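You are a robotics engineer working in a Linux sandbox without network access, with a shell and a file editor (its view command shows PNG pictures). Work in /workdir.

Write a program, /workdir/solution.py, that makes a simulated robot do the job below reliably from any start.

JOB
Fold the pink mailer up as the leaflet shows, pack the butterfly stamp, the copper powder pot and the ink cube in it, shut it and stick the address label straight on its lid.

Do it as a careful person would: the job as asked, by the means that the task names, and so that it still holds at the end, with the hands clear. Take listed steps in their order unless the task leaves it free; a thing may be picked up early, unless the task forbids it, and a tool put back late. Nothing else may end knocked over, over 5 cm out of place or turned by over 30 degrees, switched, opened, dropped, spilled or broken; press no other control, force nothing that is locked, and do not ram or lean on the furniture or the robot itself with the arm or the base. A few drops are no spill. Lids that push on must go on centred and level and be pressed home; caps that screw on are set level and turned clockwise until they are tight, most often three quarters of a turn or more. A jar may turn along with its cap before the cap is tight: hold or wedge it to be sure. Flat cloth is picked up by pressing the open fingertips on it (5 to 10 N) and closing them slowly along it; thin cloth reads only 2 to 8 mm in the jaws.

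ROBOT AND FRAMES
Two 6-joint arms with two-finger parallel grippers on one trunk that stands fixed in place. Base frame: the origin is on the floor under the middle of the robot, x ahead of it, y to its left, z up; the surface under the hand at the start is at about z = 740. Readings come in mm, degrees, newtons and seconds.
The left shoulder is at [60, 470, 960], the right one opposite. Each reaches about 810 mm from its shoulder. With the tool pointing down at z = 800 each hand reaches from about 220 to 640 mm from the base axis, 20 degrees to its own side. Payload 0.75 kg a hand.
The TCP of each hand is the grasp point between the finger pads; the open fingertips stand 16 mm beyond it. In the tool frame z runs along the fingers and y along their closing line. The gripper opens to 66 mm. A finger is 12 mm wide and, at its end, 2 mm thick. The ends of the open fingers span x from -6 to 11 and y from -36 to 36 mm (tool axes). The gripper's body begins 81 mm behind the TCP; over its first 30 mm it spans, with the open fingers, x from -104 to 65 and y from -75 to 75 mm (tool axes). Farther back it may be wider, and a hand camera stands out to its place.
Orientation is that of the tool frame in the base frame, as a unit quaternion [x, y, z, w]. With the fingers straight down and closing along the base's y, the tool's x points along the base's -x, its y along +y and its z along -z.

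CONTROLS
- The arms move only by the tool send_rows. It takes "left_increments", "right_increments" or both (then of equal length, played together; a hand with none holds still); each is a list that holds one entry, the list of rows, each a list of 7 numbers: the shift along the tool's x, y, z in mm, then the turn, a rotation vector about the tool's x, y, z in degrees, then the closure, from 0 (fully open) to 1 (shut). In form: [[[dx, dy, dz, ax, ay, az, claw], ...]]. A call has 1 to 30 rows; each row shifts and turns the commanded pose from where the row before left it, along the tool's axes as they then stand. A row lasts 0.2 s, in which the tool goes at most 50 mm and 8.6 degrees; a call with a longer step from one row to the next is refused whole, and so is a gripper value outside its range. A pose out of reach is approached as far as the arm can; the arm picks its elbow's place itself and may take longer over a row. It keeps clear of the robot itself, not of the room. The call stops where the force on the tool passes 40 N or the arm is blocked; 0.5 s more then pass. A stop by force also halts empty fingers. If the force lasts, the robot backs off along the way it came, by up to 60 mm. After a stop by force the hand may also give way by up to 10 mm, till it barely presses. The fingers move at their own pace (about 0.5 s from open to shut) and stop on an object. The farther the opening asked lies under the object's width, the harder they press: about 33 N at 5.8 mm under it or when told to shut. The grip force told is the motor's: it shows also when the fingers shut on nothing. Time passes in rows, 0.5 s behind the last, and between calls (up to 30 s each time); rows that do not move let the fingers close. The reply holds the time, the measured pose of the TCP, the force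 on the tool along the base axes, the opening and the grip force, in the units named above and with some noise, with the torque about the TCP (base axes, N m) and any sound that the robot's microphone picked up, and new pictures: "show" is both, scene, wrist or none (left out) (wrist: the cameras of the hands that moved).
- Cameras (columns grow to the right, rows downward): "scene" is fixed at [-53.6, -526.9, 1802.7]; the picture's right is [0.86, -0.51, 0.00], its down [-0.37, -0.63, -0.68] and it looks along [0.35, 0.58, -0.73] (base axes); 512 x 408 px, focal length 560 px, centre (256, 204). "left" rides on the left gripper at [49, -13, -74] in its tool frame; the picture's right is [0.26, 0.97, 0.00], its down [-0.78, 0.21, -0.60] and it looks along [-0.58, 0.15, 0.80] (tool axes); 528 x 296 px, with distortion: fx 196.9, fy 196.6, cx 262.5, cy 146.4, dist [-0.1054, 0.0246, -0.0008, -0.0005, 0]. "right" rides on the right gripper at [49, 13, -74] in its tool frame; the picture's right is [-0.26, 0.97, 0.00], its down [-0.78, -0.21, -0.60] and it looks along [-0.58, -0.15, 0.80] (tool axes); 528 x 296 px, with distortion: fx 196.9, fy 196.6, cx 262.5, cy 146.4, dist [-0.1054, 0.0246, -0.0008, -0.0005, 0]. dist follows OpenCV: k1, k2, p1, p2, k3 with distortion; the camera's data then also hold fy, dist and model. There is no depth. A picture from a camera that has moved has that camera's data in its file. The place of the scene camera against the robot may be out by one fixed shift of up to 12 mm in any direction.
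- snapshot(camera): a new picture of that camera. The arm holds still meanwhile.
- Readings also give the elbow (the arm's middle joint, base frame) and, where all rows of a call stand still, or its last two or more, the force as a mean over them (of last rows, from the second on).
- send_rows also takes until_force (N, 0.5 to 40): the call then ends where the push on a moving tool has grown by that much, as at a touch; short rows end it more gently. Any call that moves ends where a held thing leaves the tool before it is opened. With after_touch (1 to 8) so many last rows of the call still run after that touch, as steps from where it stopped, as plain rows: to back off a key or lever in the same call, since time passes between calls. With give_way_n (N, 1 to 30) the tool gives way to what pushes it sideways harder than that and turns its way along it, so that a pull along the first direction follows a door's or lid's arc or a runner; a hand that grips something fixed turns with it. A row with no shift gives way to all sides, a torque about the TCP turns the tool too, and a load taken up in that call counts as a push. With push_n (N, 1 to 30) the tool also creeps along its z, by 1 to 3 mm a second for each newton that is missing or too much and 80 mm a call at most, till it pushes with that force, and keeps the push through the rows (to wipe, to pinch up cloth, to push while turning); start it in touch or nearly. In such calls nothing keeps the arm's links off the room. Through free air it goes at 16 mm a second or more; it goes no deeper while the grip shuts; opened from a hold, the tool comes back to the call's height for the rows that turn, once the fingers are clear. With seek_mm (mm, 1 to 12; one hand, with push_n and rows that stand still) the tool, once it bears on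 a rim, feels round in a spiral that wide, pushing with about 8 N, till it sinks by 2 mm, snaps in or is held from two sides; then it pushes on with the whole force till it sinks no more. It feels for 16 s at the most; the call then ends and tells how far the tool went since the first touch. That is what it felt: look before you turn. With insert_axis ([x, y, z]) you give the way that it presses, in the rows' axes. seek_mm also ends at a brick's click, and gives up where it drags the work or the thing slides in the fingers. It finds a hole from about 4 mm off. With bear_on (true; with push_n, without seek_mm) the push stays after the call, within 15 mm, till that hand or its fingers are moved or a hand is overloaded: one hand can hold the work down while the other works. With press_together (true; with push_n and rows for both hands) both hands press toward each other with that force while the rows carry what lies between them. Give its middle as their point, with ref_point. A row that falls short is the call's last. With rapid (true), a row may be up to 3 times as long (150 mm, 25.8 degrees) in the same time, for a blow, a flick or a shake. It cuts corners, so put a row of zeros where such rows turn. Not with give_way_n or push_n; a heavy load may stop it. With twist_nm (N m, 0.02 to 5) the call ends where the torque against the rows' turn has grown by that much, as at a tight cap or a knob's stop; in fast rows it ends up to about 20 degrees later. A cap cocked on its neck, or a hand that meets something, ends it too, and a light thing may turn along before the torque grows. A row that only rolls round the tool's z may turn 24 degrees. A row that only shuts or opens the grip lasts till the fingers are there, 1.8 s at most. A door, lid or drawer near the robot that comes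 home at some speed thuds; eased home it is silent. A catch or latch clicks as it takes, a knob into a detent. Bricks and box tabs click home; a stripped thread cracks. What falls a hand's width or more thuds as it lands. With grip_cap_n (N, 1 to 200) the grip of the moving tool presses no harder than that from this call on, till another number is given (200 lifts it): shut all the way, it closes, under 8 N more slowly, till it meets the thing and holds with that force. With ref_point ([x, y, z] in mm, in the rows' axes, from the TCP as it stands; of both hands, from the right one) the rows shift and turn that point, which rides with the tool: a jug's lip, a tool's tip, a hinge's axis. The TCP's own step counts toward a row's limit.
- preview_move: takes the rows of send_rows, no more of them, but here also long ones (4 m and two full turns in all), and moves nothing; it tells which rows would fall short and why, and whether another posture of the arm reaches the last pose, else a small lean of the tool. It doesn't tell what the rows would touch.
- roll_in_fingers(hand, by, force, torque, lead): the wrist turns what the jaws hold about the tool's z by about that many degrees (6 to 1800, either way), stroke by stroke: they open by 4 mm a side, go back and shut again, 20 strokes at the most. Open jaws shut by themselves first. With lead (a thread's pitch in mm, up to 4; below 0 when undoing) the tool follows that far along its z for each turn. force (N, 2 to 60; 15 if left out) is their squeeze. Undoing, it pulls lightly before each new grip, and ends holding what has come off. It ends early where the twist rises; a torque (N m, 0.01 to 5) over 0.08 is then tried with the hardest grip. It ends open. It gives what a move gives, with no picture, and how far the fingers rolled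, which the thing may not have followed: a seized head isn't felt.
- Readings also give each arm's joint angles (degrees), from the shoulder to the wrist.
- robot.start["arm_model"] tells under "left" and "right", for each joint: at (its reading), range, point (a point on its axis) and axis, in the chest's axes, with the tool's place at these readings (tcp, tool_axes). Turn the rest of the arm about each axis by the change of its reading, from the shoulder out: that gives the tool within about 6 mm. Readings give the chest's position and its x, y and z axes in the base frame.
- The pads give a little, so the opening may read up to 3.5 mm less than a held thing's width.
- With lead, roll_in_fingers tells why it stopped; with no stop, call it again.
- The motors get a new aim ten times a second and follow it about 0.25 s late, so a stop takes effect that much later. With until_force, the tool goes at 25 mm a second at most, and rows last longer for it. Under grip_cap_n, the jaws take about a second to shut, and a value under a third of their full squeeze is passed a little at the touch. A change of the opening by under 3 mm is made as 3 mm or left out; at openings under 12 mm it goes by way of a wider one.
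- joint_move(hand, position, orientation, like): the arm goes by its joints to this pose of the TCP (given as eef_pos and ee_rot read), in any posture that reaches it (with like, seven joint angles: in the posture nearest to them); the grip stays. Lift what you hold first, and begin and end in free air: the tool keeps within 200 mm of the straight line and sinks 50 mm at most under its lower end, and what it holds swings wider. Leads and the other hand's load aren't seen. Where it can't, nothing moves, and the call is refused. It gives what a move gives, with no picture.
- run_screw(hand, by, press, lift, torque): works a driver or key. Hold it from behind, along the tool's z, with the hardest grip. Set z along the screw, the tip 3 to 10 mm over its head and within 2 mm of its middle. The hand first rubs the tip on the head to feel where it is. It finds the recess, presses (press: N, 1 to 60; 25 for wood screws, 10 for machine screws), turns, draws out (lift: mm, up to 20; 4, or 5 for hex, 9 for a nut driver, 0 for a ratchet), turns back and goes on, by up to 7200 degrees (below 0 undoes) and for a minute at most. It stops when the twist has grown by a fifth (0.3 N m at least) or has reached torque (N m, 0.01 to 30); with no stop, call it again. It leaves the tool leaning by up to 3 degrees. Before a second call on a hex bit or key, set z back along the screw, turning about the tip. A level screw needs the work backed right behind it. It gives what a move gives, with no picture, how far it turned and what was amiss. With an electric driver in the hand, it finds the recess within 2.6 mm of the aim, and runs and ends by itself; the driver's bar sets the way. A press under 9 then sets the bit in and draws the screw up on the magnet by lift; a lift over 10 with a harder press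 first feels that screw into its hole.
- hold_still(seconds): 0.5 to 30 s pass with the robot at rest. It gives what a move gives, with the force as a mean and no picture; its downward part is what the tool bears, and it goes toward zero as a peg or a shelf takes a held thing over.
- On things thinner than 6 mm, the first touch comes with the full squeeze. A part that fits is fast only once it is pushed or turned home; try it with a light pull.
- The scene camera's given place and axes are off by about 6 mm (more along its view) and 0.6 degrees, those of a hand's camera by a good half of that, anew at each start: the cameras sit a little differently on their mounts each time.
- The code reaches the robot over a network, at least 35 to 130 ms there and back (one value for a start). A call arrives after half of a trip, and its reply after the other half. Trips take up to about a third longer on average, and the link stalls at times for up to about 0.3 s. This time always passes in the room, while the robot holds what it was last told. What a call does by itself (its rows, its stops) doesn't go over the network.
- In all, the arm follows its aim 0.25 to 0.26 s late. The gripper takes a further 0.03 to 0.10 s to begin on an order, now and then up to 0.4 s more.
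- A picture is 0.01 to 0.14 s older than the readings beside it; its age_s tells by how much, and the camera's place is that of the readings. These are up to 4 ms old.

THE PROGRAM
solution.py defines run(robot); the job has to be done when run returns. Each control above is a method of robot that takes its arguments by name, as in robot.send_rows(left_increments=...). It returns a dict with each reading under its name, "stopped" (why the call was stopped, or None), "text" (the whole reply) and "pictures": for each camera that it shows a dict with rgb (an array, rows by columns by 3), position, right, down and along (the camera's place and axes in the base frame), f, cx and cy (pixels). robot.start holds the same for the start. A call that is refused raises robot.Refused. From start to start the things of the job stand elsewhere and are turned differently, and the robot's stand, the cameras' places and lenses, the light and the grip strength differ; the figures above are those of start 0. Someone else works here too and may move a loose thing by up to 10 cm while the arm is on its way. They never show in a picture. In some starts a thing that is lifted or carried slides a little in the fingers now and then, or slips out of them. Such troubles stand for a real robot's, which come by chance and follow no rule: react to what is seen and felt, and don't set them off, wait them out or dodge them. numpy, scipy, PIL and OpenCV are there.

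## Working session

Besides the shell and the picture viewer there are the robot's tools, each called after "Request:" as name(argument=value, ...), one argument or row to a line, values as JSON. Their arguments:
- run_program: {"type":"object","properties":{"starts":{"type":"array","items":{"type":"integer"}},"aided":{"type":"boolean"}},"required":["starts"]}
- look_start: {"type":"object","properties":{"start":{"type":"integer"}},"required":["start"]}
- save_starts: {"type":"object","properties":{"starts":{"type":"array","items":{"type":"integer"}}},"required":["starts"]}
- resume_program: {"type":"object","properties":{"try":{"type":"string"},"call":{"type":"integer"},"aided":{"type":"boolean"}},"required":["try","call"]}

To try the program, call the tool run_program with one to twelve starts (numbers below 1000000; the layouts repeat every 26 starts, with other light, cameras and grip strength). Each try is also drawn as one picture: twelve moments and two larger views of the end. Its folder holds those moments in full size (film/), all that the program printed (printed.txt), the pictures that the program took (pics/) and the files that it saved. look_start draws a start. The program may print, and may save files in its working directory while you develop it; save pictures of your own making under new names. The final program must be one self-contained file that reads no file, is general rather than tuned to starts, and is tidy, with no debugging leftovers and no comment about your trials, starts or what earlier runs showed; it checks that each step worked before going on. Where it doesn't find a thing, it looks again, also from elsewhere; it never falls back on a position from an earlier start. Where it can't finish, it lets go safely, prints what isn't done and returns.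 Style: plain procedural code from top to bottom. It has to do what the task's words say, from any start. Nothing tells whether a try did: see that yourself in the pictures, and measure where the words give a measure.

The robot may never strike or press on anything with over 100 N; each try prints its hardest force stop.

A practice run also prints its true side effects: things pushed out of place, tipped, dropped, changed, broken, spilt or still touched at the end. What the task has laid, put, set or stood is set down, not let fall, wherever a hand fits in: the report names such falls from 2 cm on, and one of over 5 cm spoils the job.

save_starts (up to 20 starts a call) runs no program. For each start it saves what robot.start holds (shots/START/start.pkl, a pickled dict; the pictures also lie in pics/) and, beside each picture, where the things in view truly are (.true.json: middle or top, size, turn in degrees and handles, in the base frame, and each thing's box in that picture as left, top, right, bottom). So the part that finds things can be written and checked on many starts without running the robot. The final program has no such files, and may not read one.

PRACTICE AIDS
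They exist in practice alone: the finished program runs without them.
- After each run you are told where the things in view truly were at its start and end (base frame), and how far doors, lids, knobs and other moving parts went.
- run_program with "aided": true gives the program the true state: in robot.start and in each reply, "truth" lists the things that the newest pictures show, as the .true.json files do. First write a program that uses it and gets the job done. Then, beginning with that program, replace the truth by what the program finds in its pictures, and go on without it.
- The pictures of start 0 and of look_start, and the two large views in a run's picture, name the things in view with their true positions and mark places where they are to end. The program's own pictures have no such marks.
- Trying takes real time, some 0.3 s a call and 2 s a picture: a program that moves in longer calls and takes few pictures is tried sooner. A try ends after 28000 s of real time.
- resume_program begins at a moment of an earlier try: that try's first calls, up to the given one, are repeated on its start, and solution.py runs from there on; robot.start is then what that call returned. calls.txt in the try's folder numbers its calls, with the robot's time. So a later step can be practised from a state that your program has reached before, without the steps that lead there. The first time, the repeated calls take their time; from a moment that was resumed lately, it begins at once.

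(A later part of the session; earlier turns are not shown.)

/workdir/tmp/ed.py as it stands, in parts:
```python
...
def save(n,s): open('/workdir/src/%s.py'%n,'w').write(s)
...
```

```bash
cd /workdir && ls runs/090_start1014/pics | tail -40 | tr '\n' ' '; echo; sed -n 420,760p solution.py
```

```text
545_right.json 545_right.png 547_left.json 547_left.png 548_right.json 548_right.png 569_right.json 569_right.png 591_left.json 591_left.png 592_right.json 592_right.png 593_left.json 593_left.png 594_right.json 594_right.png 620_right.json 620_right.png 640_left.json 640_left.png 641_right.json 641_right.png 642_left.json 642_left.png 643_right.json 643_right.png 654_left.json 654_left.png 655_right.json 655_right.png 656_left.json 656_left.png 657_right.json 657_right.png 661_right.json 661_right.png 669_right.json 669_right.png 698_right.json 698_right.png 
def over(goal, height):
    """The key straight above another, at least at that height over the table."""
    return (np.r_[goal[0][:2], max(TABLE + height, goal[0][2])],) + goal[1:3] + (0.0,)


def in_reach(h, goal):
    """A key drawn toward the shoulder, should it lie beyond the arm's reach."""
    d = goal[0] - 216 * goal[1][:, 2] - S[h]['point'][1]
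    return (goal[0] - d * max(0, 1 - 588 / np.linalg.norm(d)),) + goal[1:]


def rise(h, height=110.0):
    """Stop pressing and lift a hand to a height over the table."""
    here = key(*aimed(h))
    if S[h]['press'] or here[0][2] < TABLE + height - 5:
        glide(h, [here, in_reach(h, over(here, height))], 15, free=True)


def descend(h, goal, height=110.0):
    """Travel at a height to the place above a key and come down on it."""
    rise(h, height)
    travel(h, in_reach(h, over(goal, height)))
    settle(h, goal)


def grip(h, width, **options):
    """Open or shut the fingers where they are."""
    play({h: [(S[h]['aim'], width, S[h]['press'])]}, **options)


def let_go(h, width=26, back=60):
    """Open the fingers and draw them back along their length."""
    p, R = aimed(h)
    glide(h, [key(p, R)])
    grip(h, width, grip_cap_n=200)
    S[h]['holds'] = None
    glide(h, [key(p - back * R[:, 2], R)], 15)


# ---------------------------------------------------------------- the shape of the mailer

def edge_points(outline, step):
    """Points about `step` apart along an open run of corners, and the outline's normal at each."""
    points, normals = [], []
    for a, b in zip(outline, outline[1:]):
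        length = np.linalg.norm(b - a)
        n = max(1, int(length / step))
        points += [a + (b - a) * (i + 0.5) / n for i in range(n)]
        normals += [[(a - b)[1] / length, (b - a)[0] / length]] * n
    return np.array(points), np.array(normals)


def blank_outline():
    """The corners (u, v) of the flat blank, from the middle of the tuck flap round and back to it."""
    lid = [(0, 252.7), (54, 252.7), (62.2, 249.6), (68, 244.6), (71.6, 238.2), (73.1, 231), (73.2, 205.9),
           (78.2, 205.9), (78.2, 198.9), (121.8, 183.7), (121.8, 150.1), (113.9, 136.4), (105.7, 124.9),
           (97.5, 116.4), (88, 109.7), (79, 106.7), (79, 105.3)]
    side = [(86, 105.3), (86, 103.3), (108.5, 101.5), (133.2, 87.2), (133.2, 58.6), (129.6, 54.4), (130, 53.2),
            (142.9, 53.2), (142.9, 49.5), (200.3, 46.2), (200.3, 9.2), (203.1, 7.2)]
    notch = [(11, -105.3), (9.5, -99.6), (5.5, -95.6), (0, -94.1)]
    half = lid + side + [(u, -v) for u, v in side[::-1]] + notch
    return np.array(half + [(-u, v) for u, v in half[-2::-1]], float)


def make_panels():
    """Each panel: its parent, a point on its crease, the direction it lies in, and its outline on the flat blank."""
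    def both(half):
        return half + [(-u, v) for u, v in half[::-1]]

    front = [(84.8, -51.5), (86, -105.3), (11, -105.3), (9.5, -99.6), (5.5, -95.6), (1, -94.1)]
    tuck = [(73.2, 204.7), (73.1, 231), (71.6, 238.2), (68, 244.6), (62.2, 249.6), (54, 252.7)]
    ear = [(84.8, 53.4), (129.6, 54.4), (133.2, 58.6), (133.2, 87.2), (108.5, 101.5), (84.8, 103.3)]
    outer = [(88.2, -53.2), (142.2, -53.2), (142.2, 53.2), (88.2, 53.2)]
    top = [(141.25, -49.5), (148.1, -49.2), (148.1, 49.2), (141.25, 49.5)]
    inner = [(148.1, -49.2), (200.3, -46.2), (200.3, -9.2), (203.1, -7.2), (203.1, 7.2), (200.3, 9.2), (200.3, 46.2),
             (148.1, 49.2)]
    wing = [(76.8, 106.3), (88, 109.7), (97.5, 116.4), (105.7, 124.9), (113.9, 136.4), (121.8, 150.1), (121.8, 183.7),
            (76.8, 199.4)]
    panels = {'base': (None, (0, 51.5), (0, -1), both([(88.2, -51.5), (88.2, 51.5)])),
              'front': ('base', (0, -51.5), (0, -1), both(front)),
              'back': ('base', (0, 51.5), (0, 1), both([(84.8, 51.5), (86, 105.0)])),
              'lid': ('back', (0, 104.6), (0, 1), both([(78.6, 104.6), (78.2, 205.4)])),
              'tuck': ('lid', (0, 204.7), (0, 1), both(tuck))}
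    for h, s in SIDE.items():
        for name, parent, crease, outline in (('front ear', 'front', 84.8, [(u, -v) for u, v in ear]),
                                              ('back ear', 'back', 84.8, ear),
                                              ('outer', 'base', 88.2, outer),
                                              ('top', h + ' outer', 141.25, top),
                                              ('inner', h + ' top', 148.1, inner),
                                              ('wing', 'lid', 76.8, wing)):
            panels[h + ' ' + name] = (parent, (s * crease, 0), (s, 0), [(s * u, v) for u, v in outline])
    return panels


def panel_edge(outline):
    """Points (u, v, 0) all round a panel."""
    return np.pad(edge_points(np.array(outline + outline[:1], float), 3)[0], ((0, 0), (0, 1)))


def panel_masks(outline):
    """A panel on the flat blank, one pixel a millimetre with u = v = 0 at (210, 110), softened for each coarseness."""
    fine = np.zeros((370 * 8, 420 * 8), np.uint8)
    cv2.fillPoly(fine, [np.int32(np.round((np.array(outline) + [210.5, 110.5]) * 8 - 0.5))], 255)
    mask = cv2.resize(fine, (420, 370), interpolation=cv2.INTER_AREA).astype(np.float32) / 255
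    return {k: cv2.GaussianBlur(mask, (0, 0), 0.8 * k) for k in (1, 2, 4)}


RIM, RIM_NORMAL = edge_points(blank_outline(), 0.5)
RIM_TREE = cKDTree(RIM)
PANELS = make_panels()
PANEL_EDGE = {name: panel_edge(panel[3]) for name, panel in PANELS.items()}
PANEL_MASKS = {name: panel_masks(panel[3]) for name, panel in PANELS.items()}
INDEX = {name: 3 + i for i, name in enumerate(PANELS)}  # the mailer's parameters: x, y, yaw and its creases' angles


def panel_frames(fold, place):
    """For each panel the turn and shift that take its flat (u, v, 0) to the base frame."""
    frames = {None: (Rz(place[2]), np.array([place[0], place[1], TABLE + CARD / 2]))}
    for name, (parent, crease, out, _) in PANELS.items():
        R, t = frames[parent]
        Q = rotv(np.radians(fold.get(name, 0.0)) * np.array([out[1], -out[0], 0]))
        c = np.array([crease[0], crease[1], 0])
        frames[name] = R @ Q, t + R @ (c - Q @ c)
    del frames[None]
    return frames


def card_points(fold, place):
    """Points along the edges of all panels, in the base frame."""
    return np.vstack([PANEL_EDGE[name][::6] @ R.T + t for name, (R, t) in panel_frames(fold, place).items()])


# ---------------------------------------------------------------- cameras and colours

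def view(h):
    """A new picture of a hand's camera, with the arm's joint angles and the camera's seat on the hand."""
    pic = dict(S['robot'].snapshot(camera=h)['pictures'][h])
    c, C = np.array(pic['position'], float), square(np.array([pic['right'], pic['down'], pic['along']]).T)
    p, R = S[h]['read']
    pic.update(hand=h, q=S[h]['q'].copy(), seat=(R.T @ (c - p), R.T @ C))
    return pic


def camera(pic, zero=None, mount=None):
    """Place and axes of a picture's camera, corrected by the joints' zeros and the error of its mount."""
    arm = S[pic['hand']]
    zero = arm['zero'] if zero is None else zero
    mount = arm['mount'] if mount is None else mount
    p, R = fk(arm, pic['q'] + zero)[:2]
    return p + R @ (pic['seat'][0] + mount[:3]), R @ rotv(mount[3:]) @ pic['seat'][1]


def project(pic, P):
    """The pixels of points given in the camera's frame."""
    k1, k2, p1, p2, _ = pic['dist']
    z = np.maximum(P[..., 2], 1e-3)
    x, y = P[..., 0] / z, P[..., 1] / z
    r2 = np.minimum(x * x + y * y, 6)
    k = 1 + k1 * r2 + k2 * r2 * r2
    x, y = x * k + 2 * p1 * x * y + p2 * (r2 + 2 * x * x), y * k + p1 * (r2 + 2 * y * y) + 2 * p2 * x * y
    return np.stack([pic['f'] * x + pic['cx'], pic['fy'] * y + pic['cy']], -1)


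def rays(pic, uv):
    """The rays of pixels in the camera's frame."""
    k1, k2, p1, p2, _ = pic['dist']
    uv = np.asarray(uv, float).reshape(-1, 2)
    x = xd = (uv[:, 0] - pic['cx']) / pic['f']
    y = yd = (uv[:, 1] - pic['cy']) / pic['fy']
    for _ in range(20):
        r2 = x * x + y * y
        k = 1 + k1 * r2 + k2 * r2 * r2
        x, y = (xd - 2 * p1 * x * y - p2 * (r2 + 2 * x * x)) / k, (yd - p1 * (r2 + 2 * y * y) - 2 * p2 * x * y) / k
    return np.stack([x, y, np.ones_like(x)], -1)


def blurred(image, sigma):
    return cv2.GaussianBlur(image.astype(np.float32), (0, 0), sigma)


def shrunk(image, k):
    return cv2.resize(image, None, fx=1 / k, fy=1 / k, interpolation=cv2.INTER_AREA)


def without_specks(mask):
    return cv2.morphologyEx(mask.astype(np.uint8), cv2.MORPH_OPEN, np.ones((3, 3)))


def lit(rgb, share):
    """Where a picture has more than a share of the brightness of its light parts."""
    brightness = blurred(rgb.max(-1), 0.7)
    return brightness > share * np.percentile(brightness, 85)


def colours(rgb):
    """How pink and how red each pixel is, whatever its brightness."""
    L = np.log(blurred(rgb, 0.7) + 6)
    return L[..., 2] + 0.6 * L[..., 0] - 1.6 * L[..., 1], L[..., 0] - L[..., 1]


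def dark_mask(rgb):
    """Where a picture shows the robot or something else that is dark and colourless."""
    return without_specks(~lit(rgb, 0.42) & (colours(rgb)[1] < 0.25) | ~lit(rgb, 0.25))


def card_colour(rgb):
    """The pinkness of the card in a picture that shows much of the flat blank."""
    pinkness = colours(rgb)[0][lit(rgb, 0.42)]
    return np.median(pinkness[pinkness > np.percentile(pinkness, 97) - 0.15])


def card_share(rgb, level):
    """How much of each pixel is pink card; along its edges by the mix of the colours on either side."""
    mix = blurred(rgb.astype(np.float32) @ np.float32([0.45, -1.45, 1]), 0.6)
    pinkness, redness = colours(rgb)
    pink = without_specks((pinkness > level - 0.14) & (redness > 0.1) & lit(rgb, 0.25))
    core, near = cv2.erode(pink, np.ones((3, 3))), cv2.dilate(pink, np.ones((7, 7)))
    rest = 1 - np.maximum(near, cv2.dilate(dark_mask(rgb), np.ones((5, 5))))
    high, low = [blurred(mix * w, 4) / (blurred(w, 4) + 1e-6) for w in (core, rest)]
    share = np.clip((mix - low) / np.maximum(high - low, 4), 0, 1) * near
    return np.maximum(share, cv2.erode(pink, np.ones((5, 5))))


# ---------------------------------------------------------------- finding the mailer

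def read_card(pic):
    """A picture at coarseness 1, 2 and 4, with each pixel's ray, weight and weighted share of card."""
    card = card_share(pic['rgb'], S[pic['hand']]['pink'])
    weight = 1 - cv2.dilate(dark_mask(pic['rgb']), np.ones((5, 5))).astype(np.float32)
    rows, columns = card.shape
    D = rays(pic, np.mgrid[:columns, :rows].T + 0.5).reshape(rows, columns, 3).astype(np.float32)
    return {k: dict(pic, k=k, pose=camera(pic), rays=shrunk(D, k), weight=shrunk(weight, k),
                    card=shrunk(card * weight, k)) for k in (1, 2, 4)}


def draw_mailer(pic, frames):
    """The share of card that each pixel would show."""
    c, C = pic['pose']
    card = np.zeros_like(pic['card'])
    for name, (R, t) in frames.items():
        uv = project(pic, (PANEL_EDGE[name][::4] @ R.T + t - c) @ C) / pic['k']
        (x0, y0), (x1, y1) = np.maximum([uv.min(0) - 4, uv.max(0) + 5], 0).astype(int)
        box, eye = np.s_[y0:y1, x0:x1], (R.T @ (c - t)).astype(np.float32)
        if card[box].size and abs(eye[2]) > CARD:
            D = cv2.transform(pic['rays'][box], R.T @ C)
            depth = -eye[2] / (D[..., 2] + 1e-9)
            u, v = eye[0] + 210 + depth * D[..., 0], eye[1] + 110 + depth * D[..., 1]
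            card[box] += (depth > 0) * cv2.remap(PANEL_MASKS[name][pic['k']], u, v, cv2.INTER_LINEAR)
    return np.minimum(card, 1)


def unlike(views, x, k, blur=0.8):
    """Pixel by pixel, how the mailer with place and angles x differs from the pictures."""
    frames = panel_frames(dict(zip(PANELS, x[3:])), x[:3])
    differences = [draw_mailer(v[k], frames) * v[k]['weight'] - v[k]['card'] for v in views]
    return k * np.concatenate([blurred(d, blur).ravel() for d in differences])


def confirmed(views, x):
    """The share of the mailer's outline that the pictures fill with card."""
    frames = panel_frames(dict(zip(PANELS, x[3:])), x[:3])
    drawn = [draw_mailer(v[2], frames) for v in views]
    filled, visible = [sum(np.sum(d * v[2][part]) for d, v in zip(drawn, views)) for part in ('card', 'weight')]
    return filled / (visible + 30)


def believed(creases=()):
    """The mailer's place and angles as last known, and how far each may be out."""
    return (np.r_[S['place'], [S['fold'][name] for name in PANELS]],
            np.r_[15, 15, 6, [15 if name in creases else 2 for name in PANELS]])


def cost(r, x, prior):
    """The pixels' differences r, weighed against how far x lies from what is expected."""
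    return r @ r + TRUST * np.log1p(((x - prior[0]) / prior[1]) ** 2).sum()


def scan(views, x, prior, i, grid):
    """The best of x and of its variants that have the values of a grid from index i on."""
    options = [x] + [np.r_[x[:i], values, x[i + np.size(values):]] for values in grid]
    return min(options, key=lambda y: cost(unlike(views, y, 4), y, prior))


def refine(views, x, prior, free, k, rounds, blur=0.8):
    """Damped Gauss-Newton steps on some of the parameters, each drawn toward what is expected of it."""
    r = unlike(views, x, k, blur)
    for _ in range(rounds):
        J = np.array([unlike(views, x + k * e, k, blur) - unlike(views, x - k * e, k, blur)
                      for e in np.eye(len(x))[free]]) / (2 * k)
        pull = (TRUST / (prior[1] ** 2 + (x - prior[0]) ** 2))[free]
        step = np.zeros(len(x))
        step[free] = -np.linalg.solve(J @ J.T + np.diag(pull + 0.02), J @ r + pull * (x - prior[0])[free])
        options = [(r, x)] + [(unlike(views, x + f * step, k, blur), x + f * step) for f in (0.4, 1, 2)]
        r, better = min(options, key=lambda option: cost(*option, prior))
        x, change = better, np.abs(better - x).max()
        if change < 0.25 * k:
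            break
    return x


def fit_place(views, x, prior, reach=100):
    """Try places within a reach, then turns, and refine the best."""
    x = scan(views, x, prior, 0, x[:2] + reach * np.mgrid[-1:1:9j, -1:1:9j].reshape(2, -1).T)
    x = scan(views, x, prior, 2, x[2] + np.arange(-40, 41, 8))
    return refine(views, x, prior, [0, 1, 2], 4, 8, 1.5)


def fit_creases(views, x, prior, creases):
    """Try each crease at all angles; the three of a side go together."""
    for name in creases:
        grid = np.arange(0, 31, 5) if name == 'base' else np.arange(-40, 131, 8)
        if name.endswith('outer'):
            grid = [(a, min(0.7 * b, 90), max(0.3 * b, b - 90)) for a in range(0, 91, 10) for b in range(0, 181, 20)]
        if not name.endswith(('top', 'inner')):
            x = scan(views, x, prior, INDEX[name], grid)
    return x


def fit_mailer(views, creases):
    """The parameters of the mailer that explain the pictures best; the creases named may have moved far."""
    prior = believed(creases)
    refolded = fit_creases(views, prior[0], prior, creases)
    guesses = [prior[0], refolded] if np.any(refolded != prior[0]) else [prior[0]]
    options = [fit_creases(views, fit_place(views, x, prior), prior, creases) for x in guesses]
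    x = min(options, key=lambda y: cost(unlike(views, y, 4), y, prior))
    free = [0, 1, 2] + [INDEX[name] for name in PANELS if name in creases or name not in S['latched'] + ['base']]
    for k, rounds in ((4, 4), (2, 3), (1, 2)):
        x = refine(views, x, prior, free, k, rounds)
    return x


def locate(hands):
    """Measure the mailer's place and the creases that are being worked on with the cameras of some hands."""
    views = [read_card(view(h)) for h in hands]
    creases = S['creases']
    if S['fold']['back'] > 20 and not (S['latched'] or 'base' in creases or any(S[h]['press'] for h in HANDS)):
        creases = ['base'] + creases  # the lid's weight may rock a base up that nothing holds down
    x = fit_mailer(views, creases)
    if confirmed(views, x) < 0.6:
        return False
    S['place'] = np.r_[x[:2], wrap(x[2])]
```

```bash
cd /workdir && grep -n "^def " solution.py | sed -n 60,200p | awk -F'[:( ]' '{printf "%s:%s ", $1, $3}'; echo; sed -n 1760,2090p solution.py
```

```text
620:dark_mask 625:card_colour 631:card_share 645:read_card 655:draw_mailer 671:unlike 678:confirmed 686:believed 692:cost 697:scan 703:refine 720:fit_place 727:fit_creases 738:fit_mailer 751:locate 766:find_blank 780:pink_edge 789:fit_camera 813:calibrate 850:patch 854:ring 875:tones 880:pattern 893:from_above 901:likeness 906:in_sight 914:match 941:spot 951:at 956:local 961:lean 966:pitched 971:sideways 976:facing 981:side_arc 986:front_arc 991:ear_key 998:under_key 1003:sweep_key 1009:front_key 1014:side_key 1019:wall_key 1024:wing_key 1031:tuck_key 1037:on_lid 1042:on_tuck 1049:lid_key 1055:vee_key 1063:item_key 1071:packed_key 1076:lay_key 1082:drag_keys 1094:needs 1124:gap 1135:balls_at 1142:hand_room 1156:best_shift 1170:best_place 1176:in_place 1181:make_room 1196:park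 1202:release 1210:aside 1220:look 1232:inspect 1239:search 1260:pin 1283:pinch 1294:take_ear 1302:turn_ear 1313:back_off 1331:recover 1343:attempt 1357:survey 1388:others 1393:best_azimuth 1405:cross 1423:draw_away 1432:in_tray 1438:pick_up 1470:set_down 1491:working_area 1508:clear_space 1534:turn_blank 1573:fold_back_ear 1597:fold_back_wall 1611:start_front_wall 1635:fold_front_wall 1656:fold_front_ear 1672:square_up 1688:hold_for 1712:square_back_wall 1718:heel 1726:side_creases 1731:side_angles 1737:rolled 1742:crease_side 1770:press_side 1787:roll_side 1819:lock 1825:latch_side 1846:place_tray 1860:free_place 1873:pack 1900:hold_lid 1917:fold_wing 1933:fold_tuck_flap 1955:shut_lid 2000:label_key 2006:take_label 2027:stick_label 2050:steps 2078:run 
    square_back_wall()
    glide(h, [about_top(62, 27, 9), about_top(76, 42, 9)], 4)
    glide(h, [about_top(95, 45, 6), about_top(112, 46, 5)], 4)
    glide(h, [about_top(90, 43), about_top(55, 42)]
          + [side_key(h, u, z, 15, 50, 1) for u, z in ((90, 92), (135, 90), (150, 120))], 8)
    S['fold'].update(zip(side_creases(h), (40, 48, 16)))
    look()
    return side_angles(h)[1] > 35


def press_side(h):
    """From a pinch on a rolled side, push its inner wall down, then press on its top."""
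    grip(h, 0, grip_cap_n=10)
    p, R = where(h)
    for press in (10, 18):
        glide(h, [key(p, R, 0, press)], 3)
    glide(h, [key(where(h)[0], R, 0)], 3)
    u = local(where(h)[0])[0]
    grip(h, 33, grip_cap_n=200)
    rise(h, 75)
    p, R = at(u - SIDE[h] * 1.5, -16, 57), facing(h)
    settle(h, key(p + 12 * UP, R, 5))
    for press in (13, 22):
        glide(h, [key(p, R, 5, press)], 3)
    rise(h, 75)


def roll_side(h):
    """Stand an outer wall up, curl its inner wall over the ears and bring the tab to its slot."""
    hold_for(h)
    outer, curl = side_angles(h)
    if curl < 85:
        descend(h, side_key(h, 160, 60, 15, 14), 130)
        keys = [side_key(h, 88.2 + 76 * cos(a), 1.4 + 76 * sin(a), 15, min(a - 40, 50))
                for a in np.linspace(55, 108, 6)]
        glide(h, keys + [side_key(h, 57, 60, 15, 50)])
    else:  # the side is hooked over already: the trailing finger stands it up
        keys = [side_key(h, 90 + 54 * cos(a) - 9 * sin(tilt) + gap, 54 * sin(a) - 8 * cos(tilt), tilt, 66, 1)
                for a, tilt, gap in zip(np.linspace(outer, 90, 4), (10, 18, 26, 34), (8, 0, 0, -2))]
        descend(h, keys[0], 120)
        glide(h, keys[1:] + [side_key(h, 46, 62, 20, 50)], 4)
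    square_back_wall()
    glide(h, [side_key(h, 52, 58, 20, 36), side_key(h, 49, 45, 15, 37)], 3)
    glide(h, [side_key(h, 51, 27, 7, 37), side_key(h, 57, 14, 0, 34), side_key(h, 61, 11, 0, 30)], 3)
    for rock in (5, 9):  # leaning the hand lifts the inner wall, so that its tab can slide over the base
        z = where(h, fingertip(aimed(h)[1], S[h]['width'], -1))[0][2] - TABLE
        glide(h, [side_key(h, u, z + tilt / 4, tilt, width)
                  for u, tilt, width in ((62, 0, 29), (71, 0.8 * rock, 17), (78, rock, 6), (80, 0, 0))], 2, 2)
        grip(h, 0)
        if S[h]['width'] < 12:
            break
    if not 5 < S[h]['width'] < 13:
        raise Failed('the inner wall has not come round')
    press_side(h)
    S['fold'].update(dict.fromkeys(side_creases(h), 90))
    look()
    return rolled(h)


def lock(angles):
    """Note creases that can no longer move."""
    S['fold'].update(angles)
    S.update(latched=S['latched'] + list(angles), creases=[])


def latch_side(h):
    """Squeeze and press a rolled side until its tab has clicked home."""
    if not rolled(h) and not roll_side(h):
        return False
    if not S['clicked']:
        descend(h, wall_key(h, 36), 75)
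        grip(h, 0)
        press_side(h)
        look()
    if not (S['clicked'] and rolled(h)):
        return False
    lock(dict.fromkeys(side_creases(h), 90))
    lock({'base': 0, 'front': 88.5, 'back': 88.5, h + ' front ear': 88, h + ' back ear': 88})
    if h == 'right':
        let_go('left', 22, 12)
        look()
    return True


# ---------------------------------------------------------------- packing and shutting

def place_tray():
    """Slide the tray to where it is packed, shut and labelled."""
    h = 'right'
    for _ in range(3):
        if not S[h]['holds']:
            look()
            if in_place('tray', 7, 16):
                return True
            pinch(h, 'wall', wall_key(h, 36), 8, 75)
        make_room(h, 'tray')
        let_go(h)
    return False


def free_place(name):
    """Where a thing stands best in the tray: clear of the wings, the tuck flap, the back wall and what is packed."""
    u, v = np.mgrid[-48:49:2, -26:31:2].reshape(2, -1)
    (u0, v0), half = ITEMS[name]['goal'], ITEMS[name]['size'][0] / 2
    room = np.min([68 - half - abs(u), 54 - half - v, 44 - half + v], axis=0)
    for packed in S['packed']:
        du, dv = np.abs([u, v] - np.reshape(S['goals'][packed], (2, 1))) - ITEMS[packed]['size'][0] / 2
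        fingers = 8 * (dv < 14)  # they stand on either side in u
        room = np.minimum(room, np.maximum(du - half - fingers, dv - half))
    i = np.argmax(np.minimum(room, 6) - 0.05 * np.hypot(u - u0, v - v0))
    return float(u[i]), float(v[i])


def pack(name):
    """Carry a thing round to the left of the tray, in over its wall, and stand it in its place."""
    h, height = 'left', ITEMS[name]['grip'] + 84
    if not in_tray(name):
        if not place_tray():
            return False
        u, v = S['goals'][name] = free_place(name)
        gate = key(at(-220, -45, height), packed_key(name)[1])
        descend(h, gate)
        turned = pick_up(name)
        cross(name, gate)
        locate(['right'])
        goal = packed_key(name)
        glide(h, [key(at(u, -25, height), goal[1]), over(goal, height - 10)], 15, 7, True)
        set_down(goal)
        S['seen'][name] = at(u, v, CARD + ITEMS[name]['size'][2]), S['place'][2] + 90 + turned
        glide(h, [key(at(u, -20, 90), goal[1], 66)], 15, 7, True)
        found = spot(name, h)
        glide(h, [gate], 20, 7, True)
        locate(['right'])
        if not (found or search(name)) or not in_tray(name):
            return False
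    S['goals'][name] = local(S['seen'].pop(name)[0])[:2]  # from now on it goes where the tray goes
    S['packed'].append(name)
    return True


def hold_lid(h):
    """Have a hand hold the upright lid: the left one from over its flat wing, the right one by the bent tuck flap."""
    if S[h]['holds']:
        return look()
    if not place_tray():
        raise Failed('the tray is not in its place')
    if h == 'left':
        pinch(h, 'lid', key(at(-47, LID, 106), sideways(h, 50, roll=180), 66), 8, 225)
    else:
        tuck = S['fold']['tuck']
        R = lean(90, tuck, -90)
        pinch(h, 'tuck flap', key(at(10, LID, 154.6) - 14 * R[:, 2], R, 40), 8, 200, -50 * R[:, 2])
    for _ in range(2):  # follow the lid, should it sink
        p, R = aimed(h)
        glide(h, [key(np.r_[p[:2], min(p[2], where(h)[0][2])], R, None, 10)], 3)


def fold_wing(h):
    """Carry a wing round onto the upright lid and squeeze the two together, so that it springs back to square."""
    hold_lid(other(h))
    descend(h, wing_key(h, -40, 38), 170)
    glide(h, [wing_key(h, a, np.interp(a, (60, 110), (37, 30))) for a in np.r_[-15:166:15, 175]])
    grip(h, 0)
    both = S[h]['width'] > 3.5
    glide(h, [wing_key(h, a, r) for a, r in ((175, 30), (150, 30), (120, 30), (90, 30), (55, 36), (40, 60))], 8)
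    rise(h, 170)
    if both:
        S['fold'][h + ' wing'] = 94
    if both and h == 'left':
        release('right')
    return both


def fold_tuck_flap():
    """Push the tuck flap over near its edge, following the lid as that gives way with the hand that holds it."""
    h, o = 'right', 'left'
    hold_lid(o)
    descend(h, tuck_key(-35, 42), 225)
    glide(h, [tuck_key(a, 38) for a in (-15, 0, 15, 30)])
    along = heading(S['place'][2] + 90)
    for _ in range(12):
        tip = where(h)[0] - 1.4 * ((where(o)[0] - at(0, 51)) @ along) * along
        _, v, z = local(tip) - [0, LID, 154.6]
        angle = np.degrees(np.arctan2(-v, z))
        if angle > 97 or np.linalg.norm(aimed(h)[0] - where(h)[0]) > 24:
            break
        goal, R = tuck_key(min(angle + 24, 112), 38)[:2]
        glide(h, [key(aimed(h)[0] + 0.8 * (goal - tip), R)], 4)
    glide(h, [tuck_key(a, r) for a, r in ((90, 44), (60, 46), (40, 50), (20, 70))], 8)
    S['fold']['tuck'] = 55
    release(o)
    look()
    return S['fold']['tuck'] > 38


def shut_lid():
    """Break the lid's crease, then bring the lid down with one finger on it and one holding the tuck flap in."""
    h, o = 'right', 'left'
    span = np.array([cos(28), sin(28)])

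    def on_flap(lid, tuck, lead):
        return vee_key(on_tuck(lid, tuck, 33), on_tuck(lid, tuck, 33) + 40 * span, lead)

    def on_both(lid, tuck, depth, lead):
        return vee_key(on_tuck(lid, tuck, depth), on_lid(lid, 76), lead)

    def on_top(lid, radius, lead=(0, 0), press=0):
        return vee_key(on_lid(lid, radius) - 60 * span, on_lid(lid, radius), lead, press)

    R = sideways(o, 35)
    descend(o, key(at(-86, 5, 68), R, 0), 130)
    glide(o, [key(at(-86, 5, 56), R), key(at(-86, 5, 56), R, 0, 20)], 3)
    look()
    clear = vee_key(np.array([-20, 146]), np.array([-20, 146]) + 10 * span)
    if S['fold']['lid'] < 30:
        descend(h, key(at(130, 82, 140), lid_key(0)[1], 0), 140)
        glide(h, [lid_key(-19)], 15, free=True)
        glide(h, [lid_key(a) for a in range(0, 81, 10)], 7)
        glide(h, [lid_key(a) for a in (65, 50, 36)] + [clear], 8)
    else:
        descend(h, clear, 200)
    glide(h, [on_flap(38, 50, (0, 0))], 8)
    glide(h, [on_flap(48, 55, (0, -2)), on_flap(55, 64, (1, -3)), on_flap(56, 80, (4, -3)),
              on_both(55, 98, 32, (7, -2)), on_both(55, 109, 31, (9, -2)), on_both(65, 108, 30, (9, -3)),
              on_both(76, 106, 25, (9, -4))], 4)
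    glide(h, [on_top(78, 80, (0, -4))], 2)
    glide(h, [on_top(90, 82, (0, -2)), on_top(90, 82, press=12)], 3)
    home = where(h)[0][2] < aimed(h)[0][2] + 3
    rise(h, 130)
    rise(o, 130)
    S['fold'].update(lid=90, tuck=90)
    look()
    if not home or min(S['fold']['lid'], S['fold']['tuck']) < 77:
        return False
    lock({'lid': 90, 'tuck': 90, 'left wing': 90, 'right wing': 90})
    return True


# ---------------------------------------------------------------- the label

def label_key(y, z, width, tilt):
    """The right hand's lower fingertip at a place along the label in the feeder."""
    middle, yaw = S['seen'][LABEL]
    return key(middle + y * heading(yaw + 90) + z * UP, hand_axes(yaw + 90, tilt, -90), width, finger=1)


def take_label():
    """Pinch the end of the label that stands out of the feeder and peel it off."""
    h = 'right'
    look()
    lifts = np.outer(range(0, 91, 15), UP)
    room = {tilt: hand_room(h, label_key(-62, -12, 40, tilt), [], lifts).min() for tilt in range(30, 55, 3)}
    tilt = max(room, key=lambda t: min(room[t], 9) - 0.2 * abs(t - 45))
    descend(h, label_key(-66, 45, 40, tilt), 170)
    if not spot(LABEL, h):
        search(LABEL)
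        return False
    descend(h, label_key(-62, -12, 40, tilt), 100)
    glide(h, [label_key(-36 - (45 - tilt) / 5, -12, 40, tilt)], 4)
    glide(h, [label_key(-33, -6, 25, tilt), label_key(-32, 0, 8, tilt)], 2)
    grip(h, 0)
    glide(h, [label_key(y, z, 0, tilt) for y, z in ((-30, 20), (-35, 45), (-60, 80))], 3)
    middle, yaw = S['seen'][LABEL]
    score, top, turn = match(view(h), LABEL, middle, 16)
    return score < 0.5 or np.linalg.norm(top - middle) > 7 or abs(wrap(turn - yaw)) > 15


def stick_label():
    """Set the label's far end on the lid, lay it down toward the front and press it on all over."""
    h, o = 'right', 'left'
    R = sideways(o, 30)
    descend(h, over(lay_key(52, 74), 130), 150)
    settle(h, over(lay_key(52, 74), 122))
    glide(h, [lay_key(a, r) for a, r in ((52, 74), (48, 73.8), (40, 73.5), (30, 73), (20, 72.5), (12, 72), (6, 72))], 3)
    descend(o, key(at(LABEL_U, 35, 70), R, 0))
    glide(o, [key(at(LABEL_U, 35, 56), R), key(at(LABEL_U, 35, 56), R, 0, 4)], 3)
    glide(h, [lay_key(6, 72, 16), lay_key(4, 72, 16, 12), lay_key(6, 72, 16, 24)], 2)
    aside(h)
    for u, v in [(u, v) for v in (30, 0, -30) for u in (0, -22, 22)]:
        here, p = aimed(o)[0], at(LABEL_U + u, v, 56)
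        glide(o, [key(here, R), key(here + 10 * UP, R), key(p + 10 * UP, R), key(p, R), key(p, R, 0, 5)], 4)
    park(o)
    found = inspect(LABEL, h, at(LABEL_U, 0, 56))
    park(h)
    top, yaw = S['seen'][LABEL]
    return found and np.linalg.norm(top - at(LABEL_U, 0, 56)) < 16 and abs(wrap(yaw - S['place'][2])) < 6


# ---------------------------------------------------------------- the job

def steps():
    """Each step in order: its name, how often to try it, the creases that it moves, its function and the arguments."""
    todo = [('find the blank', 4, [], survey),
            ('find the things to pack', 2, [], search, *ITEMS),
            ('find the label', 2, [], search, LABEL),
            ('clear a space for folding', 3, [], clear_space),
            ('turn the blank', 10, [], turn_blank),
            ('fold the left back ear', 3, ['left back ear'], fold_back_ear, 'left'),
            ('fold the right back ear', 3, ['right back ear'], fold_back_ear, 'right'),
            ('fold the back wall', 4, ['back'], fold_back_wall),
            ('lift the front wall', 3, ['base', 'back', 'front'], start_front_wall),
            ('fold the front wall', 4, ['back', 'front', 'left front ear', 'right front ear'], fold_front_wall),
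            ('fold the right front ear', 3, ['back', 'front', 'right front ear'], fold_front_ear, 'right'),
            ('fold the left front ear', 3, ['back', 'front', 'left front ear'], fold_front_ear, 'left'),
            ('set the mailer square', 4, ['base', 'back', 'front'], square_up)]
    for h, creases in (('right', side_creases('right') + ['back', 'front']), ('left', side_creases('left'))):
        todo += [('crease the %s side' % h, 3, creases, crease_side, h),
                 ('roll the %s side over' % h, 4, creases, roll_side, h),
                 ('latch the %s side' % h, 4, creases, latch_side, h)]
    todo += [('pack the ' + name, 4, [], pack, name) for name in ITEMS]
    return todo + [('fold the right wing', 3, ['lid'], fold_wing, 'right'),
                   ('fold the tuck flap', 3, ['lid', 'tuck'], fold_tuck_flap),
                   ('fold the left wing', 3, ['lid', 'tuck'], fold_wing, 'left'),
                   ('shut the lid', 3, ['lid', 'tuck'], shut_lid),
                   ('take the label', 3, [], take_label),
                   ('stick the label on', 1, [], stick_label)]


def run(robot):
    """Do the job; where a step cannot be done, let go and tell what is left."""
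    setup(robot)
    todo = steps()
    try:
        while todo:
            what, tries, S['creases'], act, *args = todo[0]
            attempt(what, act, *args, tries=tries)
            todo.pop(0)
    except (Failed, robot.Refused) as trouble:
        print('Stopped: %s. Not done: %s.' % (trouble, '; '.join(step[0] for step in todo)))
        for h in sorted(HANDS, key=lambda h: S[h]['press']):
            back_off(h)
```

```bash
cd /workdir && cat > tmp/ends.py <<'EOF'
import sys, glob, os
from PIL import Image, ImageDraw
runs = sys.argv[1:]
W, H = 528, 296
sheet = Image.new('RGB', (3 * W, H * len(runs)))
for r, run in enumerate(runs):
    pics = sorted(glob.glob('runs/%s/pics/*.png' % run))
    right = [p for p in pics if p.endswith('right.png')]
    left = [p for p in pics if p.endswith('left.png')]
    # a picture of the packed tray: the left camera's last picture before the wings
    chosen = [left[-9], left[-5], right[-1]]
    for c, p in enumerate(chosen):
        im = Image.open(p).convert('RGB')
        ImageDraw.Draw(im).text((4, 4), run + ' ' + os.path.basename(p), fill=(255, 255, 0))
        sheet.paste(im, (c * W, r * H))
sheet.save('tmp/ends.png')
EOF
python3 tmp/ends.py 090_start1013 090_start1014 090_start1015 090_start1016 090_start1017 090_start1018; sed -n 1196,1357p solution.py
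```

```text
def park(h):
    """Take a hand far out to its own side."""
    rise(h, 200)
    travel(h, key([300, -SIDE[h] * 400, 950], hand_axes(SIDE[h] * 20, 0), 66))


def release(h):
    """Let go of the card; a back wall that is held up by its ear is eased back first."""
    if S[h]['holds'] in ('low ear', 'high ear') and S['fold']['back'] > 50 and not S['latched']:
        turn_ear(42, 4)
    if S[h]['holds']:
        let_go(h, back=110 if S[h]['holds'] == 'lid' else 60)


def aside(h, height=200):
    """Take a hand to its place beside the mailer, from where its camera sees it."""
    release(h)
    p, R = aimed(h)
    goal = in_reach(h, key(at(0, 0, height) - [80, SIDE[h] * 150, 0], hand_axes(SIDE[h] * 60, 15), 66))
    if np.linalg.norm(p - goal[0]) + 100 * np.linalg.norm(R - goal[1]) > 40:
        rise(h, 90)
        travel(h, goal)


def look():
    """Measure the mailer anew, the free hands standing aside; again from elsewhere if it is not where it was."""
    hands = [h for h in HANDS if not S[h]['press']]
    for height in (200, 280, 200, 245):
        before = at(0, 0)
        for h in hands:
            aside(h, height)
        if locate(hands) and np.linalg.norm(at(0, 0) - before) < 40:
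            return
    raise Failed('the mailer is not to be seen')


def inspect(name, h, top):
    """Look for a thing from close above a point."""
    rise(h, top[2] - TABLE + 125)
    travel(h, in_reach(h, key(top + [-20, 0, 125], hand_axes(0, 0), 66)))
    return spot(name, h, top)


def search(*names):
    """Look for things from high over the table, strip by strip, and make sure of each from close by."""
    h, missing = 'right' if LABEL in names else 'left', list(names)
    park(other(h))
    for y in -SIDE[h] * np.array([300, 130, 470, -30]):
        pics = []
        for x, tilt in ((300, 0), (330, 20), (440, 20)):
            rise(h, 230)
            travel(h, in_reach(h, key([x, y, TABLE + 250], hand_axes(0, tilt), 66)))
            pics.append(view(h))
        for name in list(missing):
            middle = np.array([450, y, TABLE + (FEEDER if name == LABEL else ITEMS[name]['size'][2])])
            found = sorted((match(pic, name, middle, 270) for pic in pics), key=lambda option: -option[0])
            if any(score > SURE[name] - 0.12 and inspect(name, h, top) for score, top, _ in found):
                missing.remove(name)
        if not missing:
            break
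    park(h)
    return not missing


def pin(h, u, v, R, stage=None, force=18):
    """Hold the base down with the shut fingertips, in place of the other hand, and drag it to the place for a stage."""
    if S[other(h)]['press']:
        aside(other(h))
    release(h)
    for drag in (9, 13, 15):
        height = 12 + 1.5 * (60 - v) * sin(S['fold']['base'])
        options = [pitched(R, -a) for a in range(0, 31, 5)]
        first = max(options, key=lambda Q: min(hand_room(h, key(at(u, v), Q, 0), [])[0], 1))
        descend(h, key(at(u, v, height), first, 0), height + 2 if S[h]['press'] else 110)
        glide(h, [key(at(u, v, CARD), first), key(at(u, v, CARD), first, 0, drag)], 3)
        S['fold']['base'] = 0
        if stage:
            make_room(h, stage)
        glide(h, [key(aimed(h)[0], R, 0, drag), key(aimed(h)[0], R, 0, force)], 3, 3)
        if not stage:
            return
        look()
        if np.linalg.norm((aimed(h)[0] - at(u, v))[:2]) < 14:
            return
    raise Failed('the mailer does not follow the fingers')


def pinch(h, part, goal, press, height=110, start=42 * UP):
    """Take a part of the card between the fingers and bear down on it."""
    descend(h, key(goal[0] + start, *goal[1:3]), height)
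    settle(h, goal)
    grip(h, 0)
    S[h]['holds'] = part
    if S[h]['width'] < 0.8:
        raise Failed('the %s is not between the %s fingers' % (part, h))
    glide(h, [key(*goal[:2], 0, press)], 3)


def take_ear(style, press):
    """Take the left back ear, and note the hinge about which it will swing."""
    wall = S['fold']['back'] - S['fold']['base']
    goal = ear_key(wall, style, 33)
    S['ear'] = dict(wall=wall, slip=0, hinge=at(0, 51.5, 1.4), axis=heading(S['place'][2]), key=goal)
    pinch('left', style, goal, press)


def turn_ear(wall, press, pull=0.0):
    """Swing the back wall to an angle with the table by the ear that the left hand holds, pulling toward the front."""
    h, ear = 'left', S['ear']
    (p, R), hinge = ear['key'][:2], ear['hinge']
    now = ear['wall'] + np.degrees(logr(aimed(h)[1] @ R.T) @ ear['axis'])
    lead = give(h, pull * heading(S['place'][2] - 90))
    turns = [rotv(np.radians(a - ear['wall']) * ear['axis']) for a in np.linspace(now, wall, 6)[1:]]
    glide(h, [key(hinge + Q @ (p - hinge) + lead, Q @ R, 0, press) for Q in turns], 4, 4)
    S['fold'].update(back=wall, base=0)


def back_off(h):
    """Put back what a hand carries, open it, draw it out along its fingers and lift it."""
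    for _ in range(3):
        try:
            if h == 'left' and S['carrying'] and S[h]['width'] > 28:
                name, goal = S['carrying']
                rise(h, 95)
                cross(name, over(goal, 50))
                set_down(goal)
            elif S[h]['holds']:
                release(h)
            elif aimed(h)[0][2] < TABLE + 180:
                let_go(h, min(66, S[h]['width'] + 24), 40)
            return rise(h, 130)
        except (Failed, S['robot'].Refused) as trouble:
            print('The %s hand did not get clear: %s' % (h, trouble))


def recover():
    """After a trouble: the hand that holds the mailer bears down anew, the other gets clear, and both look."""
    for h in sorted(HANDS, key=lambda h: not S[h]['press']):
        if S[h]['press'] and not S[other(h)]['press']:
            heel(h, 0)
        else:
            back_off(h)
    S.update(carrying=None, heel=0)
    if 'far' in S:
        look()


def attempt(what, act, *args, tries=3):
    """Repeat a step until it reports that it has worked."""
    for _ in range(tries):
        try:
            if act(*args):
                return
        except Failed as trouble:
            print('Trouble while trying to %s: %s' % (what, trouble))
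            recover()
    raise Failed('could not ' + what)


# ---------------------------------------------------------------- getting ready

def survey():
```

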